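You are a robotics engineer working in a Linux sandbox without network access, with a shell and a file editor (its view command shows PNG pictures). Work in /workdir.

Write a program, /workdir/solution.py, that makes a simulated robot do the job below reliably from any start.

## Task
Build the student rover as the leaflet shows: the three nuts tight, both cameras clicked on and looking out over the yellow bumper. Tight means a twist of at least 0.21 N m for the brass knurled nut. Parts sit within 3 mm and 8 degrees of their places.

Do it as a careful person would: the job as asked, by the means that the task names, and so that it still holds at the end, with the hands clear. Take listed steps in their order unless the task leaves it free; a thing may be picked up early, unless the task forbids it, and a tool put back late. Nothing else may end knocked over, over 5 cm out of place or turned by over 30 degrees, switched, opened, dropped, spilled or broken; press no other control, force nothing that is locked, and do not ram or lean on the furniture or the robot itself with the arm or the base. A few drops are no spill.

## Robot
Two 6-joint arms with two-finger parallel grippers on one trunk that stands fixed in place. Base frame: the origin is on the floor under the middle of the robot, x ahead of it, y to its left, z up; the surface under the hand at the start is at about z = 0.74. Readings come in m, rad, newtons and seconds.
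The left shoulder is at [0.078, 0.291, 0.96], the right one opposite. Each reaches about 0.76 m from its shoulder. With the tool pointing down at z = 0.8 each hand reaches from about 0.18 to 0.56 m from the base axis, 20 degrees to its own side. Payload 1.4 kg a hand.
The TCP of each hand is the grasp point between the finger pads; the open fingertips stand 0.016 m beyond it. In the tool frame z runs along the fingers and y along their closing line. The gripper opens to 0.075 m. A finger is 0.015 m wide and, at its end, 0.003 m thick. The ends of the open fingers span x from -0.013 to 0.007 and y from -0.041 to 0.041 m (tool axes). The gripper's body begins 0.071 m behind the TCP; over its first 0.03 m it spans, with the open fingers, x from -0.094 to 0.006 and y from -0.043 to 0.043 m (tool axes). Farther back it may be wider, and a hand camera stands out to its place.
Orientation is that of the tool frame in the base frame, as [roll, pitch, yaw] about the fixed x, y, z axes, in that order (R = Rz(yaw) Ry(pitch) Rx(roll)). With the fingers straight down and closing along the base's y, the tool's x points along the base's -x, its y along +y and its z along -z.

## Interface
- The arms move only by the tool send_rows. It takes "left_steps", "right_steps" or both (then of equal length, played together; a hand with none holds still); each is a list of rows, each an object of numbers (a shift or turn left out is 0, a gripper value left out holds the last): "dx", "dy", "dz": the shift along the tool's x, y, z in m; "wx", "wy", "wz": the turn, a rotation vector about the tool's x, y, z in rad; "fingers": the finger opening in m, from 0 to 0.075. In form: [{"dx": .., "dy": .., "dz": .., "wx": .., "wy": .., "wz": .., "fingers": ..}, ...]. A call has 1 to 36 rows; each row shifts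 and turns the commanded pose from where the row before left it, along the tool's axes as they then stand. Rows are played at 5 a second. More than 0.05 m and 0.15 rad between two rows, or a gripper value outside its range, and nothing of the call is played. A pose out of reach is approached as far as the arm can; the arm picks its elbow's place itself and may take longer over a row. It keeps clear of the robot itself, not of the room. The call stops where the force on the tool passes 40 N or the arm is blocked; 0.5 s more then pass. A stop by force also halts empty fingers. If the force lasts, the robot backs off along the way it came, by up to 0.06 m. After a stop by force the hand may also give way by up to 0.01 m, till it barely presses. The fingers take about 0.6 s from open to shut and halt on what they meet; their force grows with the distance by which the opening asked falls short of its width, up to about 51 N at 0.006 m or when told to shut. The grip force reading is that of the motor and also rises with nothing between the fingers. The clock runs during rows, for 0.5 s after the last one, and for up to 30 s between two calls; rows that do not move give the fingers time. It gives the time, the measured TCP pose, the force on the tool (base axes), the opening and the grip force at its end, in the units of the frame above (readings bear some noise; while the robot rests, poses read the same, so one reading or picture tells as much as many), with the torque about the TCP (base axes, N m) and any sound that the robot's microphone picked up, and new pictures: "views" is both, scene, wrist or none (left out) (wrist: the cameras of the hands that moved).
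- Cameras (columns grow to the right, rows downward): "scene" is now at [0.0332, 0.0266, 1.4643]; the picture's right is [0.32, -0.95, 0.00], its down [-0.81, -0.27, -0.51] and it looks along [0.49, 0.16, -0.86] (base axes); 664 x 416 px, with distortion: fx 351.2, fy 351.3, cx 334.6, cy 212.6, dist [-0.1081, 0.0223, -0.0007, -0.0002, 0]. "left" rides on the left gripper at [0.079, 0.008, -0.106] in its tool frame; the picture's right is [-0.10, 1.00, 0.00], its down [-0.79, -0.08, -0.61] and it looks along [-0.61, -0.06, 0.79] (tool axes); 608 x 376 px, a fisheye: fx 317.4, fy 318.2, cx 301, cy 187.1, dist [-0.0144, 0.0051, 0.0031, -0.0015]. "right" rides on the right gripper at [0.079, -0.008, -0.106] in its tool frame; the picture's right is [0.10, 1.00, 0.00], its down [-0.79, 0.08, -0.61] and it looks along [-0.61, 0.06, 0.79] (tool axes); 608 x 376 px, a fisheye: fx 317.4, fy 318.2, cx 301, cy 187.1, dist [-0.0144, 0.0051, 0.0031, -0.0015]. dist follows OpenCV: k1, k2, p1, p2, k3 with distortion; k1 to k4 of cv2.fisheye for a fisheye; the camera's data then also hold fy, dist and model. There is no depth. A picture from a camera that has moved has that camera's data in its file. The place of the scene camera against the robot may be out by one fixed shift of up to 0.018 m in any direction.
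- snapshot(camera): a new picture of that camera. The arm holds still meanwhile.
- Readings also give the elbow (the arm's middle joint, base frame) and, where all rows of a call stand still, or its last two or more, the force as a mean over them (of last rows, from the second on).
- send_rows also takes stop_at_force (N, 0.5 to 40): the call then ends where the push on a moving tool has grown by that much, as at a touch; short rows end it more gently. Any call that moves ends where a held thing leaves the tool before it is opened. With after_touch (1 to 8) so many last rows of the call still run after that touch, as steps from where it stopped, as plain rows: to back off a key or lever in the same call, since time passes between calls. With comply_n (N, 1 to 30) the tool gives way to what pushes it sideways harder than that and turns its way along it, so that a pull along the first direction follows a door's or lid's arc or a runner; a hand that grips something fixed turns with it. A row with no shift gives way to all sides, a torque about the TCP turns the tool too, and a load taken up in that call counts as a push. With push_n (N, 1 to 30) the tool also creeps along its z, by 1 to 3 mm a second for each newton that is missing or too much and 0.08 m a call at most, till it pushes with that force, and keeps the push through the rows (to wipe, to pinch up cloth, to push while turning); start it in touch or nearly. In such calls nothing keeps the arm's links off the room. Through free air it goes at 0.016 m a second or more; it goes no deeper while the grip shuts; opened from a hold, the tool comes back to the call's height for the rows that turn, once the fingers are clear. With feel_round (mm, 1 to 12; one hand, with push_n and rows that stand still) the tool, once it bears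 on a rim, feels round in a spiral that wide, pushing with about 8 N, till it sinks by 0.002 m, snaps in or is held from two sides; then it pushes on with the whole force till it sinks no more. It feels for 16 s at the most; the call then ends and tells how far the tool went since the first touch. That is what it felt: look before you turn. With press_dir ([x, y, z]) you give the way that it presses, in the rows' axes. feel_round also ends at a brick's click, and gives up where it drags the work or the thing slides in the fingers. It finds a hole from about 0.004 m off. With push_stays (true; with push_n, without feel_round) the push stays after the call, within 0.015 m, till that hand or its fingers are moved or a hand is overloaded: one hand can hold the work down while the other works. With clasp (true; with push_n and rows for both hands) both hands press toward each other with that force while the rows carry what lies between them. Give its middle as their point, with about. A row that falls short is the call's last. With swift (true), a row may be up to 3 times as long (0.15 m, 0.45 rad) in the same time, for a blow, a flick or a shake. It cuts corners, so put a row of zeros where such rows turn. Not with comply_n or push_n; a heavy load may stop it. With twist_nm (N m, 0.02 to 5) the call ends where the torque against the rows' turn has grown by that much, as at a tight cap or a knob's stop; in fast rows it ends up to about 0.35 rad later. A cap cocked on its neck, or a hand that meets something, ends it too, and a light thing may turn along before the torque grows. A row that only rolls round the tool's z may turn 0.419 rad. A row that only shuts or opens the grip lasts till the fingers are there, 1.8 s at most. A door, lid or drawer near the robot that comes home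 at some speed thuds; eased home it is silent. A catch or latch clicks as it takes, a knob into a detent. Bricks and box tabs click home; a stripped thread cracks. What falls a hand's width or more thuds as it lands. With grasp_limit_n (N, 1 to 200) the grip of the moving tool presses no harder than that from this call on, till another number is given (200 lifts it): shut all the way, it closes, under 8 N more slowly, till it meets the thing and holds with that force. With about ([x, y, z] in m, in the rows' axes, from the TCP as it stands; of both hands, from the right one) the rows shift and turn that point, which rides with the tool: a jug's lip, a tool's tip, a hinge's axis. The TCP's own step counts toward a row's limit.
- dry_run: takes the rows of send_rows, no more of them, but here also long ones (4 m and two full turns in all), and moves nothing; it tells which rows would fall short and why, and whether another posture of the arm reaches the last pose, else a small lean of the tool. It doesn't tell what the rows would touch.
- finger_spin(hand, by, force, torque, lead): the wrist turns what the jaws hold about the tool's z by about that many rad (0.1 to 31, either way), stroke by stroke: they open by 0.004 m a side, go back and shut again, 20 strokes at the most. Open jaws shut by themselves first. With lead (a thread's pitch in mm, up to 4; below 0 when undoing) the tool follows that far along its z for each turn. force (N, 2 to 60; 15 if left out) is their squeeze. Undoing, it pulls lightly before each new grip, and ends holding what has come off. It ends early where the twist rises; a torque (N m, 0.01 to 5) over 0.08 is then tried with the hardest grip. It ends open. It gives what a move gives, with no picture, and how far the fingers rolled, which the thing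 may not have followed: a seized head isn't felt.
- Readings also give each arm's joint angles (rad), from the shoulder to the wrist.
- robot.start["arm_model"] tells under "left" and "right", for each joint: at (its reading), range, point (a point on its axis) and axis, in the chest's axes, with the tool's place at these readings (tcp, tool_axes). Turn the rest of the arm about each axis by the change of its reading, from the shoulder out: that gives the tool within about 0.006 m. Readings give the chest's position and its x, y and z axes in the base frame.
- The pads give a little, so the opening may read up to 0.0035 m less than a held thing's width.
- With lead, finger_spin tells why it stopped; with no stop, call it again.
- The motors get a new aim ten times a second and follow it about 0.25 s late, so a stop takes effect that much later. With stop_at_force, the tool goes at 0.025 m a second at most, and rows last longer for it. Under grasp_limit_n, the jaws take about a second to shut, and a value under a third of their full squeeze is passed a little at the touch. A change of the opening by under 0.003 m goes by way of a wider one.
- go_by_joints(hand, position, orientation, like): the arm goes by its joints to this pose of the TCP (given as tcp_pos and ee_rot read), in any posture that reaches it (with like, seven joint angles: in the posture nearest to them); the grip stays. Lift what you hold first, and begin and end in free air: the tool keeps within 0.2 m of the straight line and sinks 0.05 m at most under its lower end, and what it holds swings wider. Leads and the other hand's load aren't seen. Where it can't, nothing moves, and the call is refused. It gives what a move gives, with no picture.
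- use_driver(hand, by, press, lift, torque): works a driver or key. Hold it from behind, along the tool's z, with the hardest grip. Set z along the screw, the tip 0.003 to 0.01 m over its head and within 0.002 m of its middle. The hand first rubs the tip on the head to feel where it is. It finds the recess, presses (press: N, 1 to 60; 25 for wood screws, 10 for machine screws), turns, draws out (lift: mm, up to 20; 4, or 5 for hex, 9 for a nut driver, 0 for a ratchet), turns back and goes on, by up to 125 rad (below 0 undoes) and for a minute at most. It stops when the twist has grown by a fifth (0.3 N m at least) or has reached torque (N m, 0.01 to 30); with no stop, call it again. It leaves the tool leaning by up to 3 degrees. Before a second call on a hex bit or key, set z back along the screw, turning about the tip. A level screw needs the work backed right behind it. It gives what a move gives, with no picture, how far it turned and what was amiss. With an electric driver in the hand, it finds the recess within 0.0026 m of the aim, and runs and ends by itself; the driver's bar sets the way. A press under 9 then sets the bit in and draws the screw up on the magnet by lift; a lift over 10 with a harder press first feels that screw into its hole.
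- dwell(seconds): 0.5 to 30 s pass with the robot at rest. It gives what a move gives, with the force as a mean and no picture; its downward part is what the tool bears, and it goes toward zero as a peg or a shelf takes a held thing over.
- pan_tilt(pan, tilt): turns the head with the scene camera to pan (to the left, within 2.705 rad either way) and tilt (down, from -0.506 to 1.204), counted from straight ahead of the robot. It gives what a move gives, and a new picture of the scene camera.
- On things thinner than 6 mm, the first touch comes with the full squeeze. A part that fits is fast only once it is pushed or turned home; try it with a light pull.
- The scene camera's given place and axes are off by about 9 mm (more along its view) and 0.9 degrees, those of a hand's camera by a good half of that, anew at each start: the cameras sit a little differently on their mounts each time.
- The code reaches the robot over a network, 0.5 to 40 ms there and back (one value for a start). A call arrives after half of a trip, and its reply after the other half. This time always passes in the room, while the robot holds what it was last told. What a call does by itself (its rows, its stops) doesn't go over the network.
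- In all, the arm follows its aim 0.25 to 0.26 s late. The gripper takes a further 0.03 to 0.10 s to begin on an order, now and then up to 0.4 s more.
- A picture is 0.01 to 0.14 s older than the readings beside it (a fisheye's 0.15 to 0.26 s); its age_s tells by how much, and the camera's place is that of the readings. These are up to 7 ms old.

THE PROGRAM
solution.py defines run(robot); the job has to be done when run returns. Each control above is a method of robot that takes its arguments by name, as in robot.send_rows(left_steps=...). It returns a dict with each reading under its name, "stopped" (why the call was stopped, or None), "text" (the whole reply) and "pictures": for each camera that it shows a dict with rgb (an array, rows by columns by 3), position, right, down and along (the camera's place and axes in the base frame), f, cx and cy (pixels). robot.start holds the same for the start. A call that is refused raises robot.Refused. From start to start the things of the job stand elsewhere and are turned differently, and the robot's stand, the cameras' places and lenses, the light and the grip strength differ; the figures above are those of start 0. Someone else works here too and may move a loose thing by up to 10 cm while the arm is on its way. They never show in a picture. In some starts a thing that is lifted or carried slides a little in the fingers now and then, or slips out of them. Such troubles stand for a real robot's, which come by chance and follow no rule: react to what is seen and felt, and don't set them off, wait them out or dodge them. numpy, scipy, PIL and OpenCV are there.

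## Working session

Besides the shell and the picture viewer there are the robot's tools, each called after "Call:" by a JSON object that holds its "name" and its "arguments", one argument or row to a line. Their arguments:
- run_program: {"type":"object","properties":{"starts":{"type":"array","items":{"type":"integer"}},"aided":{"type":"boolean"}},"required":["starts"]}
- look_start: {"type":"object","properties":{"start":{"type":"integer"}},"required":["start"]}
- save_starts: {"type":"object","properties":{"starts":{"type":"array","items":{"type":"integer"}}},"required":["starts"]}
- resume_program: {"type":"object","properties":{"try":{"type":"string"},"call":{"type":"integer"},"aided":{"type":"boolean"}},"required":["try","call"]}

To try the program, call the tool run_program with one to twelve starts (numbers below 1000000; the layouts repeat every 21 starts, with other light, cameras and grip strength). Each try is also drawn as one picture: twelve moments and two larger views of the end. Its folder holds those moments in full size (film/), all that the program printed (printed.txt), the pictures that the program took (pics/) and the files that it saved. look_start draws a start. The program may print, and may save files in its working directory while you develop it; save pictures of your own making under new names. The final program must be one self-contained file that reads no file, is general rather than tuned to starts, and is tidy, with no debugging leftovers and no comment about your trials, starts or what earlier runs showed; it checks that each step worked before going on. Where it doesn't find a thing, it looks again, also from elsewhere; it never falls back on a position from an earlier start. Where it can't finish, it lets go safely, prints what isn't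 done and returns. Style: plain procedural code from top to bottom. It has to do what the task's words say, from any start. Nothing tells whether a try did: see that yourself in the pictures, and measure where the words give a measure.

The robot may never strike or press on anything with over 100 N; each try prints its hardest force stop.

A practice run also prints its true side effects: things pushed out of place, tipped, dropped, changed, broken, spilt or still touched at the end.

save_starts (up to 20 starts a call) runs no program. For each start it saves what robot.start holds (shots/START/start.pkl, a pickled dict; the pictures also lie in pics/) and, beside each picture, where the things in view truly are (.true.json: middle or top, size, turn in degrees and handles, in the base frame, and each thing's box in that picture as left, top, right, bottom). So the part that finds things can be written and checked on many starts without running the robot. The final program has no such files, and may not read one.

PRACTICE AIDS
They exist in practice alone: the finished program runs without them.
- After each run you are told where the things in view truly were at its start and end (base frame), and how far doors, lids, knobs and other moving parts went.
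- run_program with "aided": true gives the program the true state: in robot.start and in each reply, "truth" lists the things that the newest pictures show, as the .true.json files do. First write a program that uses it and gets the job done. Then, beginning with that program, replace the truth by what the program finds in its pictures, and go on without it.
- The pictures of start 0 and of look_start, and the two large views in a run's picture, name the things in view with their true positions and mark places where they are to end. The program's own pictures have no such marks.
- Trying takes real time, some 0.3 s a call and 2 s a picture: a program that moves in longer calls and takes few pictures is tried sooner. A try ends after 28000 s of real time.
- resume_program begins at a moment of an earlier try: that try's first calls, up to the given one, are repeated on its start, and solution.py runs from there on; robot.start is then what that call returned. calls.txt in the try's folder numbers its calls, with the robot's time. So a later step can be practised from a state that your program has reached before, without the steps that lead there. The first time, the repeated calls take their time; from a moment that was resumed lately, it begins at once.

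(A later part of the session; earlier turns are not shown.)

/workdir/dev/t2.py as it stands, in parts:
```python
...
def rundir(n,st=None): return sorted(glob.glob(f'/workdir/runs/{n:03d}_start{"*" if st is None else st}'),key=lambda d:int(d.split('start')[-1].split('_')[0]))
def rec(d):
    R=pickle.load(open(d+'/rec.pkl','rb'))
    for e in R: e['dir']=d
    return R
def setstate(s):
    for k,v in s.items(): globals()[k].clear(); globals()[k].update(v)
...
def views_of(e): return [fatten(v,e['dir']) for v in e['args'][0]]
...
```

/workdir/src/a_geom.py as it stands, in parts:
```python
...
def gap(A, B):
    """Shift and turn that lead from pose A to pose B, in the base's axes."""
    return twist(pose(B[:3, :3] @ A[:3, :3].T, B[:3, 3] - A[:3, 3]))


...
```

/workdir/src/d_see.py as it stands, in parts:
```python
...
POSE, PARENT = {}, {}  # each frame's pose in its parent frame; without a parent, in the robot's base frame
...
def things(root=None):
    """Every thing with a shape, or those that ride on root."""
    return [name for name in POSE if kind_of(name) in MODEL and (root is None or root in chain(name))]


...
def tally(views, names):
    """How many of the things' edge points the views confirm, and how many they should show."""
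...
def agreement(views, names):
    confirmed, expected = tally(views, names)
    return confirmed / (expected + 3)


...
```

```bash
cd /workdir; cat src/g_plan.py src/h_work.py
```

```text
# ---------------------------------------------------------------- choosing grips

LOOSE, SQUARE, WIDE = (.5, .5, 1.5, 1.5, 1.5, 15), (.5, .5, 1.5, 1, 1, .5), (.5, .5, 1.5, .7, .7, .3)
# grips: where the pads go, the tool's headings there and the part's width
# entry: how high over its seat the part first meets the rover; tolerance: how well it is lined up there
PARTS = {
    'short post': dict(grips=[((0, 0, 18), (0,), 15.6)], entry=116, tolerance=LOOSE),
    'long post': dict(grips=[((0, 0, 28), (0,), 15.6)], entry=70, tolerance=LOOSE),
    'mast': dict(grips=[((0, 0, 48), (0,), 12.6)], entry=12, tolerance=LOOSE),
    'nut': dict(grips=[((0, 0, 11), (0,), 27)], entry=8, tolerance=LOOSE),
    'battery': dict(grips=[((x, 0, 20), (0,), 34) for x in (-18, 0, 10, 18)] + [((0, 0, 20), (90,), 66)],
                    entry=11, tolerance=SQUARE),
    'computer': dict(grips=[((0, y, 20), (90, -90), 48) for y in (0, 15, -15)], entry=11, tolerance=SQUARE),
    'plywood deck': dict(grips=[((-7.8, 0, 14), (90, -90), 55)] + [((-7.8, y, 15), (0,), 3) for y in (38.9, -38.9)],
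                         entry=76, tolerance=WIDE),
    'top deck': dict(grips=[((14, y, 15), range(-90, 91, 15), 20) for y in (40, -40)], entry=15, tolerance=WIDE),
    'black camera': dict(grips=[((0, 0, 17), (90, -90), 24)], entry=6.4, tolerance=SQUARE),
    'crossbar': dict(grips=[((0, y, 9), (90,), 20) for y in (0, 15, -15)] + [((0, 0, 22), range(-45, 46, 15), 8)],
                     entry=12, tolerance=SQUARE),
    'white camera': dict(grips=[((0, 0, 22), (0,), 44), ((0, 0, 22), (90, -90), 26)], entry=10,
                         tolerance=(.5, .5, 1.5, 1.5, 1.5, 1.5))}
STEPS = (
    [(f'short post#{i}', shift(*RODS[i], 55)) for i in range(3)]
    + [('battery#0', shift(-12, 32, 55)), ('battery#1', shift(-12, -32, 55)), ('plywood deck', shift(z=95))]
    + [(f'long post#{i}', shift(*RODS[i], 101)) for i in range(3)]
    + [('computer', shift(-7.8, 0, 101)), ('top deck', shift(z=156))]
    + [(f'nut#{i}', shift(*RODS[i], 162)) for i in range(3)]
    + [('black camera', shift(-43.9, 0, 162)), ('mast#0', shift(14, -40, 164)), ('mast#1', shift(14, 40, 164)),
       ('crossbar', shift(14, 0, 246)), ('white camera', shift(14, 0, 259.5))])


def spins(kind, T):
    return [T @ turn(z=angle) for angle in range(0, 360, 10 if kind in ROUND else 180 if kind in ('battery', 'crossbar') else 360)]


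def grips(kind):
    """Each way to hold a part: how awkward it is, the tool's pose in the part's frame, and the width."""
    for point, headings, width in PARTS[kind]['grips']:
        for yaw, pitch in itertools.product(headings, range(-40, 61, 5)):
            awkward = (pitch / 45) ** 2 + hypot(*point[:2]) / 40 + (width > 60) + 2 * (width < 10)
            yield awkward, shift(*point) @ pointing(yaw, pitch) @ shift(z=-10), width * MM


def gape(width):
    return min(OPEN, width + .024)


def easiest(hand, tools, rise, tree, points):
    """The cost and the index of that tool pose which the arm holds with most ease and room, and can rise from."""
    costs, best = [], (np.inf, 0)
    for index, T in enumerate(tools):
        low = joints_for(hand, T, False)
        if leeway(low) > .08:
            margin = min(min(leeway(q), q[2] - .5) for q in (low, joints_for(hand, raised(T, rise), False)))
            if margin > .08:
                costs.append((3 * max(0, .35 - margin) + .5 * abs(low[4]) + .2 * abs(low[5]), index))
    for cost, index in sorted(costs):
        if cost < best[0]:
            free = clearance(tree, tools[index], points)
            if free > .0035:
                best = min(best, (cost + (.008 / free) ** 2, index), key=lambda one: one[0])
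    return best


def surroundings(hand, name, goal):
    """What the hand must keep clear of as it puts the part at goal."""
    points = obstacles(hand, [name])
    return cKDTree(points[norm(points[:, :2] - goal[:2, 3], axis=1) > .006] if kind_of(name) in ROUND else points)


def sweep(hand, goal, grip, tree, sense):
    """By how many degrees the hand can swing round a nut at goal, to the left (sense 1) or to the right (-1)."""
    points = hand_points(hand, .042)[::2]
    for angle in range(10, 200, 10):
        T = goal @ turn(z=sense * angle) @ grip
        q = joints_for(hand, T, False)
        if min(leeway(q), q[2] - .5) < .12 or clearance(tree, T, points) < .002:
            break
    return angle - 10


def way_to_put(hand, kind, goal, rise, grip, width, tree):
    """The cost of setting a part down at goal with this grip, and the part's pose there."""
    goals, drop = spins(kind, goal), .04 * (rise > .1)
    cost, index = easiest(hand, [raised(T, drop) @ grip for T in goals], rise - drop, tree, hand_points(hand, width + .005))
    if kind == 'nut' and cost < np.inf and goal[2, 3] > TABLE + .1:
        cost += (120 / (1 + sum(sweep(hand, goals[index], grip, tree, sense) for sense in (1, -1)))) ** 2
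    return cost, goals[index]


def ways_to_put(hand, name, goal, rise):
    tree, ways = surroundings(hand, name, goal), []
    for awkward, grip, width in grips(kind_of(name)):
        cost, T = way_to_put(hand, kind_of(name), goal, rise, grip, width, tree)
        ways.append((awkward + cost, grip, width, T))
    return sorted(ways, key=lambda way: way[0])


def best_grip(hand, name, start, ways):
    """The best way to take the part from start: cost, the tool's pose, the width, and the part's poses at both ends."""
    tree, starts, best = cKDTree(obstacles(hand, [name])), spins(kind_of(name), start), (np.inf,)
    for putting, grip, width, goal in ways:
        if putting < best[0]:
            cost, index = easiest(hand, [T @ grip for T in starts], .045, tree, hand_points(hand, gape(width)))
            if putting + cost < best[0]:
                best = putting + cost, grip, width, starts[index], goal
    return best


# ---------------------------------------------------------------- picking

def in_hand(hand):
    return inv(POSE[hand]) @ place(held(hand))


def look_at(name, yaw):
    """Show a thing to a hand's camera, from about this heading; returns the view."""
    middle = carry(place(name), SKIN[kind_of(name)].mean(0))
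    tools = [pose(None, middle) @ pointing(yaw + aside, pitch) @ shift(z=-back)
             for aside in (0, 20, -20, 40, -40) for pitch in (15, 30, 45) for back in (70, 110)]
    (cost, index), hand = min((easiest(hand, tools, .01, cKDTree(obstacles(hand)), hand_points(hand, OPEN)), hand)
                              for hand in HANDS)
    if cost == np.inf:
        return None
    park(HANDS[hand == 'left'])
    travel(hand, tools[index], fingers=OPEN)
    view = snap(hand)
    measure([view], [other for other in neighbours(hand) if other != name])
    return view


def inspect(name, guesses):
    """Look at a part from one side after another, till one of the guesses at its pose is clearly the best."""
    scores, facing = np.zeros(len(guesses)), (heading(guesses[0]) + 90) % 180 - 90
    for side in (0, 70, -70):
        view = look_at(name, facing + side)
        for i in range(len(guesses)) if view else ():
            POSE[name] = guesses[i]
            fit([view], [name], flat(name, 5, 4), 100)
            guesses[i] = POSE[name]
            scores[i] += evidence([view], [name])
        POSE[name] = guesses[scores.argmax()]
        note('inspect', name, view and view['frame'], scores, heading(POSE[name]))
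        if scores.max() > max(0, np.sort(scores)[-2] + 4):
            break
    park('right')
    if scores.max() <= 0:
        raise Trouble(f'the {kind_of(name)} is not where it was')


def approach(hand, name, grip, width):
    """Put the open fingers round a part."""
    root = chain(name)[-1]
    travel(hand, raised(place(name) @ grip, .04), fingers=OPEN)
    for height in (.022, 0):
        view = snap(hand)
        measure([view], neighbours(hand) + [root])
        fit([view], things(root), flat(root, 9, 4), 150)
        measure([view], neighbours(hand) + [root], guesses=0)
        note('pick look', name, agreement([view], [name]), DRIFT[hand] * 1e3)
        if agreement([view], [name]) < .4:
            raise Trouble(f'the {kind_of(name)} is not where it was')
        T = raised(place(name) @ grip, height)
        slide(hand, T, .012, fingers=OPEN if height else gape(width), rest=1)
        trim(hand, reach_for(hand, T), T[:3, 3], (1.5, 1.5, 4, 3, 3, 4) if height else (.8, .8, 1.2, 1.2, 1.2, 3))
    note('at grip', gap(T, POSE[hand]) * 1e3)


def pick(hand, name, grip, width, start):
    """Grip a part and lift it; start is its pose, as turned for this grip."""
    attach(name, PARENT.get(name), inv(place(PARENT.get(name))) @ start)
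    approach(hand, name, grip, width)
    lift = max(40, PARTS[kind_of(name)]['entry'] + 12) if PARENT[name] == 'base' else 40
    play(hand, [slack(hand)], fingers=width + .003, rest=1)
    play(hand, [], fingers=0, rest=4, grasp_limit_n=200)
    view = snap(hand)
    attach(name, None)
    measure([view], neighbours(hand, 7) + [name], {name: within(1.5, 1.5, .1, .7, .7, 3)})
    note('gripped', opening(hand) * 1e3, LIVE[hand + '_gripper_force'], agreement([view], [name]), twist(inv(grip) @ inv(place(name)) @ POSE[hand]) * 1e3)
    if not -.0035 < opening(hand) - width < .002 or opening(hand) < .0008:
        raise Trouble(f'the fingers missed the {kind_of(name)}')
    attach('grip#' + hand, hand, shift(z=8))
    attach(name, 'grip#' + hand)
    withdraw(hand, lift)


def look_at_load(hands, roots, loose=None):
    """Measure the part that the first of the hands holds against the things on roots."""
    name, frame = held(hands[0]), 'grip#' + hands[0]
    views = [snap(hand) for hand in hands]
    measure(views, roots + [name], {frame: within(.7, .3, .7, .5, 1.2, .5), **(loose or {})})
    note('load', agreement(views, [name]), agreement(views, things('base')), tally(views, things('base'))[1], twist(shift(z=-8) @ POSE[frame]) * 1e3)
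    return views


def open_up(hand):
    play(hand, [slack(hand)], rest=1)
    play(hand, [], fingers=opening(hand) + .013, rest=2)


def let_go(hand, parent):
    open_up(hand)
    attach(held(hand), parent)


def set_down(hand, spot):
    name = held(hand)
    travel(hand, raised(spot @ inv(in_hand(hand)), .025))
    look_at_load([hand], neighbours(hand))
    slide(hand, raised(spot @ inv(in_hand(hand)), -.003), .008, free_air=False)
    let_go(hand, None)
    POSE[name] = standing(*POSE[name][:2, 3], heading(POSE[name]))
    withdraw(hand, 40)


def bring_near(name, ways):
    """Move a part to a free spot from which the left hand can take it to its place."""
    kind = kind_of(name)
    tree = cKDTree(np.vstack([carry(place(other), SKIN[kind_of(other)])[:, :2] for other in loose_things() if other != name]))
    spots = [standing(x, y, yaw) for x in np.arange(.31, .47, .03) for y in np.arange(-.08, .5, .03) for yaw in range(-90, 91, 30)]
    spots = [T for T in spots if tree.query(carry(T, SKIN[kind][::5])[:, :2])[0].min() > .022]
    spots.sort(key=lambda T: norm(T[:2, 3] - (.35, .12)) + abs(heading(T) + 30) / 2000)
    best, count = (np.inf,), 0
    for T in spots:
        onward = best_grip('left', name, T, ways)[0]
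        for hand in HANDS if onward < best[0] else ():
            way = best_grip(hand, name, place(name), ways_to_put(hand, name, T, .03))
            if onward + way[0] < best[0]:
                best = onward + way[0], hand, way
        count += best[0] < np.inf
        if count > 8:
            break
    if best[0] == np.inf:
        return
    _, hand, (_, grip, width, start, spot) = best
    note('bring', name, hand, best[0], 180 - lean(grip), spot[:2, 3], heading(spot))
    park(HANDS[hand == 'left'])
    pick(hand, name, grip, width, start)
    set_down(hand, spot)
    park('right')


def fetch(name, seat):
    """Take a part into the left hand, so that it can go to its seat."""
    if kind_of(name) in ('computer', 'black camera', 'white camera') and PARENT.get(name) is None:
        inspect(name, [POSE[name], POSE[name] @ turn(z=180)])
    ways = ways_to_put('left', name, place('base') @ seat, (PARTS[kind_of(name)]['entry'] + 12) * MM)
    if best_grip('left', name, place(name), ways)[0] > ways[0][0] + 3:
        bring_near(name, ways)
    cost, *way = best_grip('left', name, place(name), ways)
    if not way:
        raise Trouble(f'no grip takes the {kind_of(name)} to its place')
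    grip, width, start, goal = way
    note('PLAN', name, cost, degrees(asin(-grip[2, 0])), width * 1e3, heading(start @ grip @ turn(y=180)), heading(goal @ grip @ turn(y=180)))
    pick('left', name, grip, width, start)


# ---------------------------------------------------------------- fitting

THREAD = 1.25  # mm per turn
TIGHT = 0.43  # N m as read; of this, up to 0.15 is the wrist's own friction


def tool_over(seat, height):
    """The left tool's pose that holds its part so many mm over the seat."""
    return place('base') @ seat @ shift(z=height) @ inv(in_hand('left'))


def offset(name, seat):
    """How far a part is from its seat, in mm."""
    return gap(place('base') @ seat, place(name))[:3] / MM


def watch(seat, entry):
    """Bring the right hand's camera to look at a seat from the side."""
    x, y, z = (place('base') @ seat)[:3, 3]
    T = standing(x - .1, POSE['base'][1, 3] - .25, 0, max(.97, z + entry * MM + .07)) @ pointing(66, 38)
    travel('right', tool_at('right', overhead('right', T, T[2, 3])))


def line_up(name, seat, eyes):
    """Steer the part by sight till it hangs just over where it enters; returns the joints' way in from there."""
    part = PARTS[kind_of(name)]
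    down = np.eye(6)[1] * MM / (norm((place(name)[:3, 3] - FOOT['left'])[:2]) - .02)
    for count in range(7):
        views = look_at_load(eyes, ['base'])
        if evidence(views, things('base')) < -5:
            raise Trouble('the rover is not where it was')
        touch = reach_for('left', tool_over(seat, part['entry']))
        note('hover', count, offset(name, seat) - (0, 0, part['entry']), gap(place('base') @ seat, place(name))[3:] * 57.3)
        if count == 0:
            steer('left', [joints('left') * (1 - s) + (touch - 6 * down) * s for s in eased(1)])
        if trim('left', touch - 5 * down, place(name)[:3, 3], part['tolerance'], 3, .005) == 0 and count:
            break
        play('left', [], rest=1)
    start = joints('left')
    start[1] = touch[1]
    return [start + down * mm for mm in (-2, 0, 2)]


def swing(seat, angle, sink=0.0, pace=7.5, **options):
    """Turn the left hand about the upright through a seat."""
    axis, start = place('base') @ seat, POSE['left']
    steer('left', [reach_for('left', axis @ turn(z=angle * s) @ shift(z=-sink * s) @ inv(axis) @ start)
                   for s in eased(abs(angle) / pace)], free_air=False, rest=1, **options)


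def enter(name, seat, eyes):
    """Lower the part into or onto what takes it; returns whether it went in."""
    kind, entry = kind_of(name), PARTS[kind_of(name)]['entry']
    path = line_up(name, seat, eyes)
    T = moved(tool_at('left', path[-1]), DRIFT['left'])
    steer('left', path + line('left', T, raised(T, -min(9, entry - 2) * MM), .005), free_air=False, rest=2)
    look_at_load(eyes, ['base'])
    note('ENGAGE', name, offset(name, seat) - (0, 0, entry), LIVE['left_contact_force'])
    if kind == 'nut':
        tree = surroundings('left', name, place(name))
        swing(seat, -sweep('left', place('base') @ seat @ shift(z=entry), inv(in_hand('left')), tree, -1), 4, twist_nm=.4)
        slide('left', raised(POSE['left'], .006), free_air=False, rest=2)
        look_at_load(eyes, ['base'])
        note('PULL', offset(name, seat), LIVE['left_contact_force'])
    *aside, height = offset(name, seat)
    return norm(aside) < 4 and height < entry - (-2 if kind == 'nut' else 1.5 if 'camera' in kind else 4)


def insert(name, seat, watched):
    """Carry the held part to its seat and get it started there; returns the seat as turned for this grip."""
    kind, entry, goal = kind_of(name), PARTS[kind_of(name)]['entry'], place('base') @ seat
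    cost, goal = way_to_put('left', kind, goal, (entry + 8) * MM, inv(in_hand('left')), opening('left') - .003,
                            surroundings('left', name, goal))
    note('insert', cost)
    seat = inv(place('base')) @ goal
    for attempt in range(3):
        eyes = HANDS if watched or attempt else HANDS[:1]
        travel('left', tool_over(seat, entry + 14))
        if len(eyes) > 1:
            watch(seat, entry)
        if enter(name, seat, eyes):
            return seat, eyes
        withdraw('left', max(2, entry + 12 - offset(name, seat)[2]))
    raise Trouble(f'the {kind} did not go in')


def push_home(name, seat, eyes):
    """Lower a started part onto its seat, press it on and let it go."""
    kind = kind_of(name)
    lowest = max(0, 116 - in_hand('left')[2, 3] / MM + 52 / POSE['left'][2, 2]) if kind == 'short post' else -2
    slide('left', tool_over(seat, lowest), .008, free_air=False, rest=2)
    if 'camera' in kind:
        for force in (10, 15, 20, 26, 32):
            if not HEARD & {'snap', 'click'}:
                press('left', place(name)[:3, 3], force)
                note('PRESS', force, offset(name, seat), LIVE['left_contact_force'], HEARD)
        if not HEARD & {'snap', 'click'}:
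            raise Trouble(f'the {kind} did not click on')
    elif lowest <= 0:
        press('left', place(name)[:3, 3], 8)
    let_go('left', 'base')
    POSE[name] = seat
    withdraw('left', 15, 20)


def check_seat(name, seat, eyes):
    """See that a part sits in its place; in doubt, the right hand takes a second look."""
    for second in (False, True):
        if second:
            watch(seat, 0)
        POSE[name] = seat
        views = [snap(hand) for hand in (HANDS if second else eyes)]
        measure(views, ['base'], {name: within(1, 1, 2, 1, 1, 1)})
        miss = twist(inv(seat) @ POSE[name])
        note('SEATED', name, agreement(views, [name]), offset(name, seat), miss[3:] * 57.3)
        if agreement(views, [name]) > .33 and norm(miss[:3]) < 3 * MM and norm(miss[3:]) < radians(5):
            POSE[name] = seat
            return
    raise Trouble(f'the {kind_of(name)} does not sit in its place')


def stroke(seat, span, height):
    """Turn the nut by span degrees, in short steps once it is nearly down; returns whether it has got tight."""
    step = (height - .8) / THREAD * 360
    play('left', [slack('left')], fingers=0, rest=4, grasp_limit_n=25 if step > 13 else 200)
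    while span > 0:
        step = min(span, max(13, step))
        swing(seat, -step, step / 360 * THREAD, grasp_limit_n=25 if step > 13 else 200)
        note('end', round(step), LIVE['left_ft_torque'][2], LIVE['left_gripper_force'], opening('left') * 1e3, LIVE['left_contact_force'])
        if LIVE['left_ft_torque'][2] > TIGHT:
            return True
        span, step = span - step, 0
    return False


def tighten(name, seat):
    """Screw down a started nut that stands between the open fingers, stroke by stroke, till it is tight."""
    grip = shift(z=11) @ pose((inv(place('base') @ seat) @ POSE['left'])[:3, :3]) @ shift(z=-10)
    tree, height = surroundings('left', name, place(name)), np.clip(offset(name, seat)[2], 0, 8)
    left, right = (sweep('left', place('base') @ seat @ shift(z=4), grip, tree, sense) for sense in (1, -1))
    span = np.clip(left + right, 20, 150)
    first = (left - right + span) / 2
    for _ in range(9 * 360 // span):
        POSE[name] = seat @ shift(z=height)
        now = heading(inv(place(name)) @ POSE['left'] @ inv(grip))
        steer('left', [reach_for('left', place(name) @ turn(z=now + (first - now) * s) @ grip)
                       for s in eased(abs(first - now) / 7.5)], free_air=False)
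        settle('left')
        view = snap('left')
        measure([view], ['base'], {name: within(.3, .3, 1, .5, .5, 1)})
        height, T = np.clip(offset(name, seat)[2], 0, 8), place(name) @ turn(z=first) @ grip
        note('stroke', span, offset(name, seat), agreement([view], [name]), agreement([view], things('base')), gap(T, POSE['left']) * 1e3)
        if agreement([view], [name]) < .22 or evidence([view], things('base')) < 0:
            raise Trouble('the nut is not where it was')
        trim('left', reach_for('left', T), place(name)[:3, 3], (2, 2.5, 2, 3, 3, 15))
        tight = stroke(seat, span, height) and height < 1.5
        open_up('left')
        if 'crack' in HEARD:
            break
        if tight:
            POSE[name] = seat
            return withdraw('left', 15, 20)
        height = max(0, height - span / 360 * THREAD)
    raise Trouble('the nut does not get tight')


def install(name, seat, watched):
    """Do one step of the leaflet, or what is left of it."""
    nut = kind_of(name) == 'nut'
    if nut and PARENT.get(name) == 'base':
        _, grip, width, goal = ways_to_put('left', name, place(name), .04)[0]
        POSE[name] = inv(place('base')) @ goal
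        approach('left', name, grip, width)
        return tighten(name, seat)
    if held('left') != name:
        fetch(name, seat)
    checkpoint('picked ' + name)
    HEARD.clear()
    seat, eyes = insert(name, seat, watched or name in ('top deck', 'crossbar', 'white camera', 'black camera'))
    if nut:
        let_go('left', 'base')
        park('right')
        tighten(name, seat)
    else:
        push_home(name, seat, eyes)
        if 'camera' not in name:
            check_seat(name, seat, eyes)
        park('right')
    checkpoint('put ' + name)


def get_clear():
    """After a mishap, open the empty hands and raise both, drawing a held part off the rover."""
    for hand in HANDS:
        play(hand, [slack(hand)], rest=5)
        if opening(hand) < .0008 and held(hand):
            lose(held(hand))
        name, up = held(hand), 25
        if not name:
            open_up(hand)
        elif norm(offset(name, dict(STEPS)[name])[:2]) < 8:
            up = max(10, PARTS[kind_of(name)]['entry'] + 12 - offset(name, dict(STEPS)[name])[2])
        if POSE[hand][2, 3] < 1.08:
            withdraw(hand, up)


def see_through(name, seat):
    """Try a step till it has worked; returns whether it has."""
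    for attempt in range(5):
        try:
            if attempt:
                get_clear()
                take_stock()
            install(name, seat, attempt > 0)
            return True
        except (Trouble, LIVE['robot'].Refused) as trouble:
            print(f'{kind_of(name)}: {trouble}')
            note('TROUBLE', name, trouble, [f.name for f in traceback.extract_tb(trouble.__traceback__)][2:])
    return False
```

```bash
cd /workdir; cat dev/hooks.py dev/x1.py dev/x2.py dev/x3.py dev/x4.py dev/ed.py dev/res.sh dev/r.py dev/n.py dev/v.py dev/t2.py dev/rum.py dev/stats.py; ls runs | tail -20
```

```text
# ---- dev hooks
import pickle, time, traceback
REC=[]
def _state(): return dict(POSE=dict(POSE),PARENT=dict(PARENT),BIAS=dict(BIAS),DRIFT=dict(DRIFT),LIVE={k:v for k,v in LIVE.items() if k not in('robot','pictures','truth','arm_model')})
def _thin(v):
    d={k:x for k,x in v.items() if k not in('rgb','smooth')}; d['sum']=int(np.asarray(v['rgb'],np.int64).sum()); return d
def note(*a):
    s=' '.join(str(np.round(x,2)) if isinstance(x,(float,np.ndarray,np.floating)) else str(x) for x in a)
    REC.append(dict(what='note',text=s,t=LIVE.get('time_s'),call=_calls[0]))
_calls=[0]
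_as_view=as_view
def as_view(p,c):
    v=_as_view(p,c); v['call']=_calls[0]; return v
class _Robot:
    def __init__(s,r): s._r=r; s.start=r.start; s.Refused=r.Refused
    def __getattr__(s,n):
        def f(**k):
            _calls[0]+=1; r=getattr(s._r,n)(**k)
            if n!='snapshot': REC.append(dict(what='call',name=n,call=_calls[0],opts={a:b for a,b in k.items() if 'steps' not in a},aim=dict(AIM),reply={a:b for a,b in r.items() if a!='pictures'}))
            elif 'truth' in r: REC.append(dict(what='truth',truth=r['truth'],call=_calls[0]))
            return r
        return f
def _wrap(n,views=False):
    f=globals()[n]
    def g(*a,**k):
        e=dict(what=n,args=(([_thin(v) for v in a[0]],)+a[1:] if views else a),kw=k,before=_state(),call=_calls[0],t=LIVE.get('time_s'))
        try:
            e['result']=f(*a,**k); return e['result']
        finally:
            e['after']=_state(); REC.append(e)
    globals()[n]=g
_find=find
def find(view,name,*a,**k):
    e=dict(what='find',args=([_thin(view)],name)+a,kw=k,before=_state(),call=_calls[0]); e['result']=_find(view,name,*a,**k); e['after']=_state(); REC.append(e); return e['result']
_wrap('measure',True); _wrap('take_bearings'); _wrap('steer'); _wrap('trim')
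_SAVE=('POSE','PARENT','BIAS','DRIFT','AIM','LEAD','KICK','SIGHTS')
def checkpoint(tag):
    import copy
    REC.append(dict(what='check',tag=tag,call=_calls[0],state=copy.deepcopy({k:globals()[k] for k in _SAVE}))); note('CHECK',tag,'cpu',round(time.process_time()),'real',round(time.time()-_t0))
def restore(robot,st):
    for k,v in st.items(): globals()[k].clear(); globals()[k].update(v)
    LIVE['robot']=robot; take_in(robot.start)
def run(robot):
    global _t0
    _t0=time.time(); np.set_printoptions(suppress=True,linewidth=200,precision=2)
    try: experiment(_Robot(robot))
    except BaseException as err: note('CRASH',[(f.name,f.lineno) for f in traceback.extract_tb(err.__traceback__)][2:],repr(err))
    checkpoint('end'); pickle.dump(REC,open('rec.pkl','wb'))
import random
DROPS={}
_steer=steer
def steer(hand,path,*a,**k):
    name=held(hand)
    if name in DROPS and traceback.extract_stack()[-2].name=='travel':
        P=np.array([links(hand,q)[0][:3,3] for q in [joints(hand)]+list(path)]); d=np.cumsum(norm(np.diff(P,axis=0),axis=1))
        n=min(len(path),1+int((d<DROPS.pop(name)).sum()))
        _steer(hand,path[:n],False); note('DROP',name,place(name)[:3,3]*1e3)
        play(hand,[],fingers=opening(hand)+.01,rest=3); lose(name)
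        raise Trouble('dropped on purpose')
    return _steer(hand,path,*a,**k)
def experiment(robot):
    survey(robot); checkpoint('survey')
    for name,seat in STEPS:
        if not see_through(name,seat): note('GAVE UP',name); break
def experiment(robot):
    restore(robot,STATE)
    names=[n for n,_ in STEPS]
    for name,seat in STEPS[names.index(FROM):names.index(TO)+1]:
        if name in SKIP: continue
        if not see_through(name,seat): note('GAVE UP',name); break
def experiment(robot):
    restore(robot,STATE)
    for name,seat in STEPS[11:14]+STEPS[11:12]+STEPS[14:]:
        if not see_through(name,seat): note('GAVE UP',name); break
def experiment(robot):
    survey(robot); checkpoint('survey')
    rng=random.Random(int(robot.start['left_tcp_pos'][0]*1e4+robot.start['right_tcp_pos'][1]*1e7))
    names=[rng.choice(['short post#%d'%i for i in range(3)]+['long post#%d'%i for i in range(3)]+['mast#0','mast#1'])]
    names+=rng.sample(['nut#0','nut#1','battery#0','computer','white camera','black camera','crossbar','plywood deck','top deck'],4)
    names.insert(1,rng.choice([n for n in ('short post#0','long post#2','mast#0','long post#0') if kind_of(n)!=kind_of(names[0])]))
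    for name in names[::-1]:
        seat=dict(STEPS)[name]; DROPS[name]=rng.uniform(0,.17)
        try:
            fetch(name,seat); insert(name,seat,False)
        except Trouble as t:
            note('TROUBLE',name,t)
            try:
                get_clear(); park('right'); park('left')
                v=snap('scene'); REC.append(dict(what='dropview',name=name,view=_thin(v),call=_calls[0],state=_state(),lost=dict(LOST)))
                if name in LOST:
                    for hand in HANDS:
                        out=LOST[name]-FOOT[hand][:2]
                        if norm(out)>.68: continue
                        T=standing(*LOST[name])@pointing(degrees(atan2(out[1],out[0])),12)@shift(z=-210)
                        travel(hand,tool_at(hand,overhead(hand,T,T[2,3])),fingers=OPEN); v=snap(hand); measure([v],neighbours(hand,12))
                        REC.append(dict(what='dropview',name=name,view=_thin(v),call=_calls[0],state=_state(),lost=dict(LOST))); park(hand)
            except Trouble as t: note('TROUBLE2',t)
import os; os.chdir('/workdir')
def sub(f,a,b):
    f='src/'+[x for x in os.listdir('src') if x.startswith(f)][0]
    s=open(f).read(); assert s.count(a)==1,(f,a,s.count(a)); open(f,'w').write(s.replace(a,b))
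def cut(f,a,b,new):
    f='src/'+[x for x in os.listdir('src') if x.startswith(f)][0]
    s=open(f).read(); i=s.index(a); j=s.index(b,i+1) if b else len(s); open(f,'w').write(s[:i]+new+s[j:])
#!/bin/sh
# res.sh run start tag from to skip
cd /workdir; ./mk.sh ${X:-x2}; echo "FROM,TO,SKIP='$4','$5','$6'" >> solution.py; python3 dev/st.py $1 $2 "$3"
# r.py run regex [width]: notes over all starts of a run
import sys; sys.argv[0]='n.py'
exec(open('/workdir/dev/t2.py').read())
import re
for d in rundir(int(sys.argv[1])):
    print('==',d.split('start')[-1])
    for e in rec(d):
        if e['what']=='note' and re.search(sys.argv[2],e['text']): print(e['call'],re.sub(r'\[ ','[',re.sub(' +',' ',re.sub(r'\[[^\]]*\]',lambda m:re.sub(r'(\.\d)\d',r'\1',m.group(0)),e['text']))).replace("'",'').replace('; the commanded pose is now the measured one','')[:int((sys.argv+[170])[3])])
exec(open('/workdir/dev/t2.py').read())
import re
n,st=int(sys.argv[1]),int(sys.argv[2]); a,b=(int(sys.argv[4]),int(sys.argv[5])) if len(sys.argv)>4 else (0,1e9)
for e in rec(rundir(n,st)[0]):
    if e['what']=='note' and re.search(sys.argv[3],e['text']) and a<=e['call']<=b: print(e['call'],re.sub(r'\[ ','[',re.sub(' +',' ',re.sub(r'\[[^\]]*\]',lambda m:re.sub(r'(\.\d)\d',r'\1',m.group(0)),e['text']))))
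# v.py run start calls... : overlays of measure calls
exec(open('/workdir/dev/t2.py').read())
import re
a=[x for x in sys.argv[1:] if '=' not in x]; o=dict(s=2,pad=110,n=4,draw=1,pre=0,gam=.7); o.update({x.split('=')[0]:eval(x.split('=')[1]) for x in sys.argv if '=' in x})
ims=[]; n,st=int(a[0]),int(a[1]); R=rec(rundir(n,st)[0])
if os.path.exists('/tmp/m.png'): os.remove('/tmp/m.png')
for c in a[2:]:
    if ':' in c: st,c=c.split(':'); R=rec(rundir(n,int(st))[0])
    e=[e for e in R if e['what']=='measure' and e['call']<=int(c)][-1]; setstate(e['before' if o['pre'] else 'after'])
    V=views_of(e); h=V[0]['frame'].split()[0]
    for k,v in enumerate(V):
        z=1 if k==0 else 2
        ims.append(lab(overlay(v,[n for r in e['args'][1] for n in things(r)],o['s']*z,carry(POSE[h],(0,0,.015)) if o['pad'] and h in POSE else False,pad=o['pad']/z,draw=o['draw'],gam=o['gam']),e['call']))
mont(ims,o['n'])
# offline tools on top of src/
import glob,pickle,time,json,sys,os
for _f in sorted(glob.glob('/workdir/src/*.py')): exec(compile(open(_f).read(),_f,'exec'))
np.set_printoptions(suppress=True,linewidth=200,precision=2)
def mont(ims,n,out='/tmp/m.png',s=1):
    ims=[cv2.resize(np.ascontiguousarray(i),None,fx=s,fy=s,interpolation=cv2.INTER_CUBIC if s>1 else cv2.INTER_AREA) for i in ims]
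    H=max(i.shape[0] for i in ims);W=max(i.shape[1] for i in ims)
    ims=[np.pad(i,((0,H-i.shape[0]),(0,W-i.shape[1]),(0,0))) for i in ims]
    while len(ims)%n: ims.append(ims[0]*0)
    cv2.imwrite(out,np.vstack([np.hstack(ims[i:i+n]) for i in range(0,len(ims),n)])[:,:,::-1])
def lab(im,t):
    im=np.ascontiguousarray(im).copy(); cv2.putText(im,str(t),(5,18),0,.55,(255,0,255),2); return im
def overlay(view,names,s=3,crop=True,gam=.7,pad=15,draw=True):
    im=cv2.resize((255*(view['rgb']/255.)**gam).astype(np.uint8),None,fx=s,fy=s,interpolation=cv2.INTER_CUBIC)
    E=edges(view,names)
    if E:
        w,c=match(view,E,2); k=(c*np.exp(-w**2/2)).argmax(1); w,c=w[range(len(k)),k],c[range(len(k)),k]
        if draw:
          for uv,ww,cc in zip(E['uv'],w,c):
            cv2.circle(im,tuple((((uv+.5)*s-.5)*16).round().astype(int)),12,(0,255,0) if cc>.2 and abs(ww)<.8 else (255,0,0),-1,cv2.LINE_AA,4)
    if crop is True and E:
        a=(np.maximum(E['uv'].min(0)-pad,0)*s).astype(int); b=((E['uv'].max(0)+pad)*s).astype(int); im=im[a[1]:b[1],a[0]:b[0]]
    elif crop is not False and crop is not True:
        uv=project(view,carry(inv(place(view['frame'])),crop)); a=(np.maximum(uv-pad,0)*s).astype(int); b=(np.maximum(uv+pad,5)*s).astype(int); im=im[a[1]:b[1],a[0]:b[0]]
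        if im.size==0: im=np.zeros((9,9,3),np.uint8)
    return im[::-1,::-1] if view['model']=='fisheye' else im
def scat(series,title='',W=300,H=260,xl=None,yl=None):
    im=np.full((H,W,3),255,np.uint8); al=np.vstack([np.c_[x,y] for x,y in series])
    xl=xl or (al[:,0].min(),al[:,0].max()); yl=yl or (al[:,1].min(),al[:,1].max())
    f=lambda x,y:(int(10+(x-xl[0])/(xl[1]-xl[0]+1e-9)*(W-20)),int(H-20-(y-yl[0])/(yl[1]-yl[0]+1e-9)*(H-40)))
    cv2.line(im,f(xl[0],0),f(xl[1],0),(180,)*3);cv2.line(im,f(0,yl[0]),f(0,yl[1]),(180,)*3)
    for (x,y),c in zip(series,[(255,0,0),(0,0,255),(0,160,0),(200,120,0),(160,0,160),(0,160,160)]*5):
        for a,b in zip(x,y): cv2.circle(im,f(a,b),2,c,-1)
    cv2.putText(im,f'{title} x{xl[0]:.3g}..{xl[1]:.3g} y{yl[0]:.3g}..{yl[1]:.3g}',(2,12),0,.4,(0,0,0)); im[:,-1]=0; im[-1]=0
    return im
def given(p): return pose(Rotation.from_matrix(np.array([p['right'],p['down'],p['along']]).T).as_matrix(),p['position'])
KIND={'round drive base':'base','blue battery pack':'battery','short black post':'short post','long silver post':'long post','plywood deck':'plywood deck','mini computer':'computer','black top deck':'top deck','mast rod':'mast','red crossbar':'crossbar','brass knurled nut':'nut'}
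def truth_poses(truth):
    return [(KIND.get(t['name'],t['name']),standing(*t['centre'][:2],t.get('yaw',-90)+90,t['foot_top_z'][0])@shift(-4.5 if 'deck' in t['name'] else 0)) for t in truth]
def rundir(n,st=None): return sorted(glob.glob(f'/workdir/runs/{n:03d}_start{"*" if st is None else st}'),key=lambda d:int(d.split('start')[-1].split('_')[0]))
def rec(d):
    R=pickle.load(open(d+'/rec.pkl','rb'))
    for e in R: e['dir']=d
    return R
def setstate(s):
    for k,v in s.items(): globals()[k].clear(); globals()[k].update(v)
def fatten(v,d):
    cam=v['frame'].split()[0]; fs=glob.glob(f'{d}/pics/*_{cam}.png'); off=_OFF.get(d,0)
    for f in sorted(fs,key=lambda f:abs(int(os.path.basename(f).split('_')[0])-v['call']-off)):
        im=cv2.imread(f)[...,::-1]
        if int(im.astype(np.int64).sum())==v['sum']:
            _OFF[d]=int(os.path.basename(f).split('_')[0])-v['call']; return as_view(dict(v,rgb=im),cam)
_OFF={}
def views_of(e): return [fatten(v,e['dir']) for v in e['args'][0]]
def notes(d,pat=''):
    for e in rec(d):
        if e['what']=='note' and pat in e['text']: print(e['call'],e['t'],e['text'])
def note(*a): print(*a)
U=np.array([1e3]*3+[57.3]*3)
if os.path.exists('/tmp/m.png') and 'n.py' not in sys.argv[0]: os.remove('/tmp/m.png')
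exec(open('/workdir/dev/t2.py').read())
KIND.update({'stereo camera':'black camera','white mast camera':'white camera'})
ims=[]
for d in rundir(20)[int(sys.argv[1])::2]:
    R=rec(d); got={}
    D=[(i,e) for i,e in enumerate(R) if e['what']=='dropview' and 'scene' not in e['view']['frame']]
    G=pickle.load(open(f'/tmp/got{d[-1]}','rb')) if len(sys.argv)>2 else {}
    for name in dict.fromkeys(e['name'] for _,e in D):
        if len(sys.argv)>2 and not any(k in name for k in sys.argv[2].split(',')):
            if name in G: got[name]=G[name]
            continue
        views=[]; kind=kind_of(name); t0=time.time()
        for i,e in [x for x in D if x[1]['name']==name]:
            setstate(e['state']); POSE.update(got); f='look %d'%len(views); views.append(keep_for_search(fatten(e['view'],d),f)); got[f]=POSE[f]
        for h in HANDS: POSE[h]=raised(POSE[h],1)
        tr=[t for x in R[i-60:i+1] if x['what']=='truth' and x['call']>e['call']-9 for t in x['truth'] if KIND.get(t['name'])==kind]
        tr=[t for t in tr if all(norm(carry(place(n),middle_of(kind))-t['centre'])>.012 for n in things() if kind_of(n)==kind)]
        ok=recognise(views,name,e['lost'][name])
        err,tilt=min([(norm(carry(POSE[name],middle_of(kind))-t['centre'])*1e3,t['tilt']) for t in tr]+[(999,0)])
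        print(d[-1],name[:7],'ok ' if ok else 'NO ','%.0f/%.2f'%(evidence(views,[name]),agreement(views,[name])),'c%.2f'%max(off_colour(v,name) for v in views),'e%.0f l%.0f/%.0f'%(err,lean(POSE[name]),tilt),'%.0fs'%(time.time()-t0),flush=True)
        v=views[-1]; kind not in ('computer','plywood deck','top deck','white camera','black camera') and ims.append(lab(overlay(v,[name],1.3,carry(POSE[name],middle_of(kind)),pad=48),d[-1]+name[0]))
        if ok: got[name]=POSE[name]
    if len(sys.argv)==2: pickle.dump(got,open(f'/tmp/got{d[-1]}','wb'))
mont(ims,12,f'/tmp/m{sys.argv[1]}.png')
import sys; sys.argv[0]='n.py'
exec(open('/workdir/dev/t2.py').read())
import re,collections
S=collections.defaultdict(lambda:collections.defaultdict(list))
for d in [d for n in sys.argv[1:] for d in rundir(int(n))]:
    cur=None; t0=0
    for e in rec(d):
        if e['what']!='note': continue
        t=e['text']; f=[float(x) for x in re.findall(r'(?<![#\w.])-?\d+\.?\d*',t)]
        if t.startswith('PLAN'): cur=re.match(r'PLAN ([a-z ]+?)(#| \d)',t).group(1); on=True
        if t.startswith('bring'): on=False
        if cur is None: continue
        if t.startswith('load') and on: S[cur]['load'].append(f[0]); S[cur]['base'].append(f[1]); S[cur]['n'].append(f[2])
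        if t.startswith('pick look') and on: S[cur]['pick'].append(f[0])
        if t.startswith('SEATED'): S[cur]['seat'].append(f[0]); S[cur]['dxy'].append(hypot(f[1],f[2])); S[cur]['dz'].append(f[3]); S[cur]['ang'].append(norm(f[4:7]))
        if t.startswith('CHECK put'): S[cur]['t'].append(e['t']-t0); t0=e['t']
for k,v in S.items(): print(k.ljust(13),' '.join('%s %s'%(a,'/'.join('%.3g'%x for x in np.percentile(b,[0,5,50] if a in('load','base') else [0,50] if a in('n','pick','seat') else [50] if a=='t' else [0,100] if a=='dz' else [100]))) for a,b in v.items()))
017_start9
018_start18
018_start23
018_start24
018_start25
018_start26
018_start28
018_start30
018_start31
019_start25
020_start0
020_start1
020_start2
020_start3
020_start4
020_start5
020_start6
020_start7
020_start8
020_start9
```

```bash
cd /workdir; ls shots | tr '\n' ' '; python3 - <<'E'
import json,glob
for d in sorted(glob.glob('shots/*'),key=lambda d:int(d.split('/')[1]))[:21]:
    f=glob.glob(d+'/pics/*scene*.true.json')[0]
    t=json.load(open(f))
    t=t if isinstance(t,list) else t.get('things',t)
    print(d.split('/')[1],' | '.join('%s %.2f %.2f %d'%(x['name'].split()[0][:5],*x['centre'][:2],(x.get('yaw',0)+90+180)%360-180) for x in t if any(k in x['name'] for k in('camera','computer','base','rack'))))
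E
python3 dev/r.py 20 'inspect' 100 | head -40
```

```text
0 1 10 11 12 13 14 15 16 17 18 19 2 20 21 22 3 4 42 5 6 7 8 9 0 round 0.48 0.21 11 | mini 0.45 -0.14 -2
1 round 0.50 0.24 3 | mini 0.46 -0.13 27
2 round 0.49 0.23 10 | mini 0.42 -0.14 -11
3 round 0.48 0.23 -8 | mini 0.46 -0.10 6
4 round 0.48 0.22 -7 | mini 0.45 -0.10 6
5 round 0.48 0.21 17 | mini 0.47 -0.12 -3
6 round 0.48 0.24 -1 | mini 0.46 -0.12 10
7 round 0.46 0.23 5 | mini 0.47 -0.14 -5
8 round 0.49 0.19 0 | mini 0.45 -0.15 0
9 round 0.51 0.22 18 | mini 0.43 -0.15 -10
10 round 0.46 0.20 -4 | mini 0.42 -0.11 4
11 round 0.47 0.23 -2 | mini 0.45 -0.09 12
12 round 0.48 0.20 -2 | mini 0.41 -0.15 4
13 round 0.52 0.23 -4 | mini 0.47 -0.15 -1
14 round 0.45 0.20 2 | mini 0.46 -0.12 8
15 round 0.47 0.23 -13 | mini 0.47 -0.08 -5
16 round 0.47 0.25 1 | mini 0.43 -0.12 -20
17 round 0.47 0.21 -9 | mini 0.46 -0.12 9
18 round 0.48 0.21 -3 | mini 0.46 -0.12 -22
19 round 0.51 0.23 11 | mini 0.43 -0.10 -9
20 round 0.48 0.20 5 | mini 0.45 -0.15 5
== 0
68 inspect computer left camera [146.2 124.9] -1.76
104 inspect white camera right camera [44.6 37.2] 15.65
== 1
105 inspect black camera left camera [60.8 99.3] -16.5
== 2
136 inspect white camera left camera [51.4 43.5] 2.49
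== 3
37 inspect computer right camera [139.6 120.2] 6.01
== 4
37 inspect white camera left camera [54.3 45.5 ] -31.67
== 5
37 inspect white camera right camera [46.2 38.0] 14.89
== 6
70 inspect computer right camera [158.4 135.4] 9.53
110 inspect white camera right camera [44.5 37.1] 16.19
== 7
37 inspect black camera right camera [38.5 4.1] -161.8
143 inspect white camera right camera [47.2 38.8] 27.99
== 8
71 inspect black camera right camera [60.4 83.6] -1.97
143 inspect computer right camera [160.6 139.2] -1.27
== 9
37 inspect white camera left camera [53.8 44.7] -20.12
79 inspect black camera right camera [-39.7 -60.3] -165.68
82 inspect black camera right camera [-60.4 -123.4] -166.04
85 inspect black camera right camera [-54.8 -180.6] -165.49
97 inspect computer left camera [79.7 62.5] -10.44
```

```bash
cd /workdir; python3 - <<'E'
import json,glob
for d in sorted(glob.glob('shots/*'),key=lambda d:int(d.split('/')[1]))[:21]:
    got={}
    for f in glob.glob(d+'/pics/*.true.json'):
        t=json.load(open(f))
        t=t if isinstance(t,list) else t.get('things',t)
        for x in t: got[x['name']]=x
    print(d.split('/')[1],' | '.join('%s %.2f %.2f %d'%(x['name'].split()[0][:5],*x['centre'][:2],(x.get('yaw',0)+90+180)%360-180) for x in got.values() if any(k in x['name'] for k in('camera',))))
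print(got.keys())
E
cat > /tmp/ins.py <<'E'
exec(open('/workdir/dev/t2.py').read())
for d in rundir(20)+rundir(18):
    R=rec(d)
    for i,e in enumerate(R):
        if e['what']=='note' and e['text'].startswith('inspect'):
            m=[x for x in R[:i] if x['what']=='measure'][-1]
            setstate(m['after']); V=views_of(m); h=PARENT[V[0]['frame']]
            names=[n for r in m['args'][1] for n in things(r)]
            print(d[-12:],e['text'][8:70],'%.2f/%d'%(agreement(V,names),tally(V,names)[1]),gap(m['before']['POSE'][h],POSE[h])*U)
E
python3 /tmp/ins.py
```

```text
0 
1 
2 
3 
4 
5 
6 
7 
8 
9 
10 
11 
12 
13 
14 
15 
16 
17 
18 
19 
20 
dict_keys(['round drive base', 'blue battery pack', 'short black post', 'long silver post', 'plywood deck', 'mini computer', 'black top deck', 'mast rod', 'red crossbar', 'brass knurled nut'])
s/020_start0 computer left camera [146.21 124.94] -1.76 0.77/763 [-3.28  1.52 -1.61  0.47 -0.46 -0.29]
s/020_start0 white camera right camera [44.66 37.21] 15.65 0.63/361 [-0.2  -1.6  -2.03 -0.37  0.08 -0.19]
s/020_start1 black camera left camera [60.86 99.39] -16.5 0.63/338 [ 0.87  2.7  -0.48  0.55 -0.18  0.15]
s/020_start2 white camera left camera [51.48 43.54] 2.49 0.73/620 [-0.04  0.67  0.61  0.16 -0.    0.32]
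s/020_start3 computer right camera [139.66 120.23] 6.01 0.69/627 [ 0.79 -0.45  0.36  0.19 -0.11 -0.21]
s/020_start4 white camera left camera [54.34 45.5 ] -31.67 0.74/658 [-0.98 -0.57  0.68 -0.04  0.15  0.14]
s/020_start5 white camera right camera [46.26 38.06] 14.89 0.66/383 [ 0.13 -2.81 -1.96 -0.12 -0.09  0.04]
s/020_start6 computer right camera [158.49 135.41] 9.53 0.65/969 [ 1.06 -0.75  0.51  0.12 -0.17 -0.33]
s/020_start6 white camera right camera [44.58 37.16] 16.19 0.69/334 [-0.08 -2.85 -1.08  0.02  0.05 -0.08]
s/020_start7 black camera right camera [38.53  4.18] -161.8 0.57/306 [ 1.12 -2.27 -0.64 -0.08  0.05 -0.26]
s/020_start7 white camera right camera [47.21 38.85] 27.99 0.64/454 [ 0.   -2.27 -2.17 -0.48  0.17 -0.15]
s/020_start8 black camera right camera [60.44 83.65] -1.97 0.61/424 [-0.1  -0.88 -0.99 -0.15  0.16 -0.21]
s/020_start8 computer right camera [160.66 139.23] -1.27 0.67/900 [ 1.   -0.03  0.82  0.27 -0.06 -0.15]
s/020_start9 white camera left camera [53.84 44.71] -20.12 0.65/539 [ 0.17  0.46  0.13  0.24 -0.07  0.2 ]
s/020_start9 black camera right camera [-39.77 -60.32] -165.68 0.74/278 [ 1.02 -3.32 -0.83 -0.27  0.06 -0.36]
s/020_start9 black camera right camera [ -60.45 -123.45] -166.04 0.74/274 [-0.54  0.52 -0.31  0.04  0.12  0.19]
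s/020_start9 black camera right camera [ -54.8  -180.69] -165.49 0.73/223 [-0.73 -0.61 -0.41 -0.08  0.33 -0.22]
s/020_start9 computer left camera [79.7  62.56] -10.44 0.65/202 [ 0.43 -0.83  1.64  0.08 -0.23 -0.02]
```

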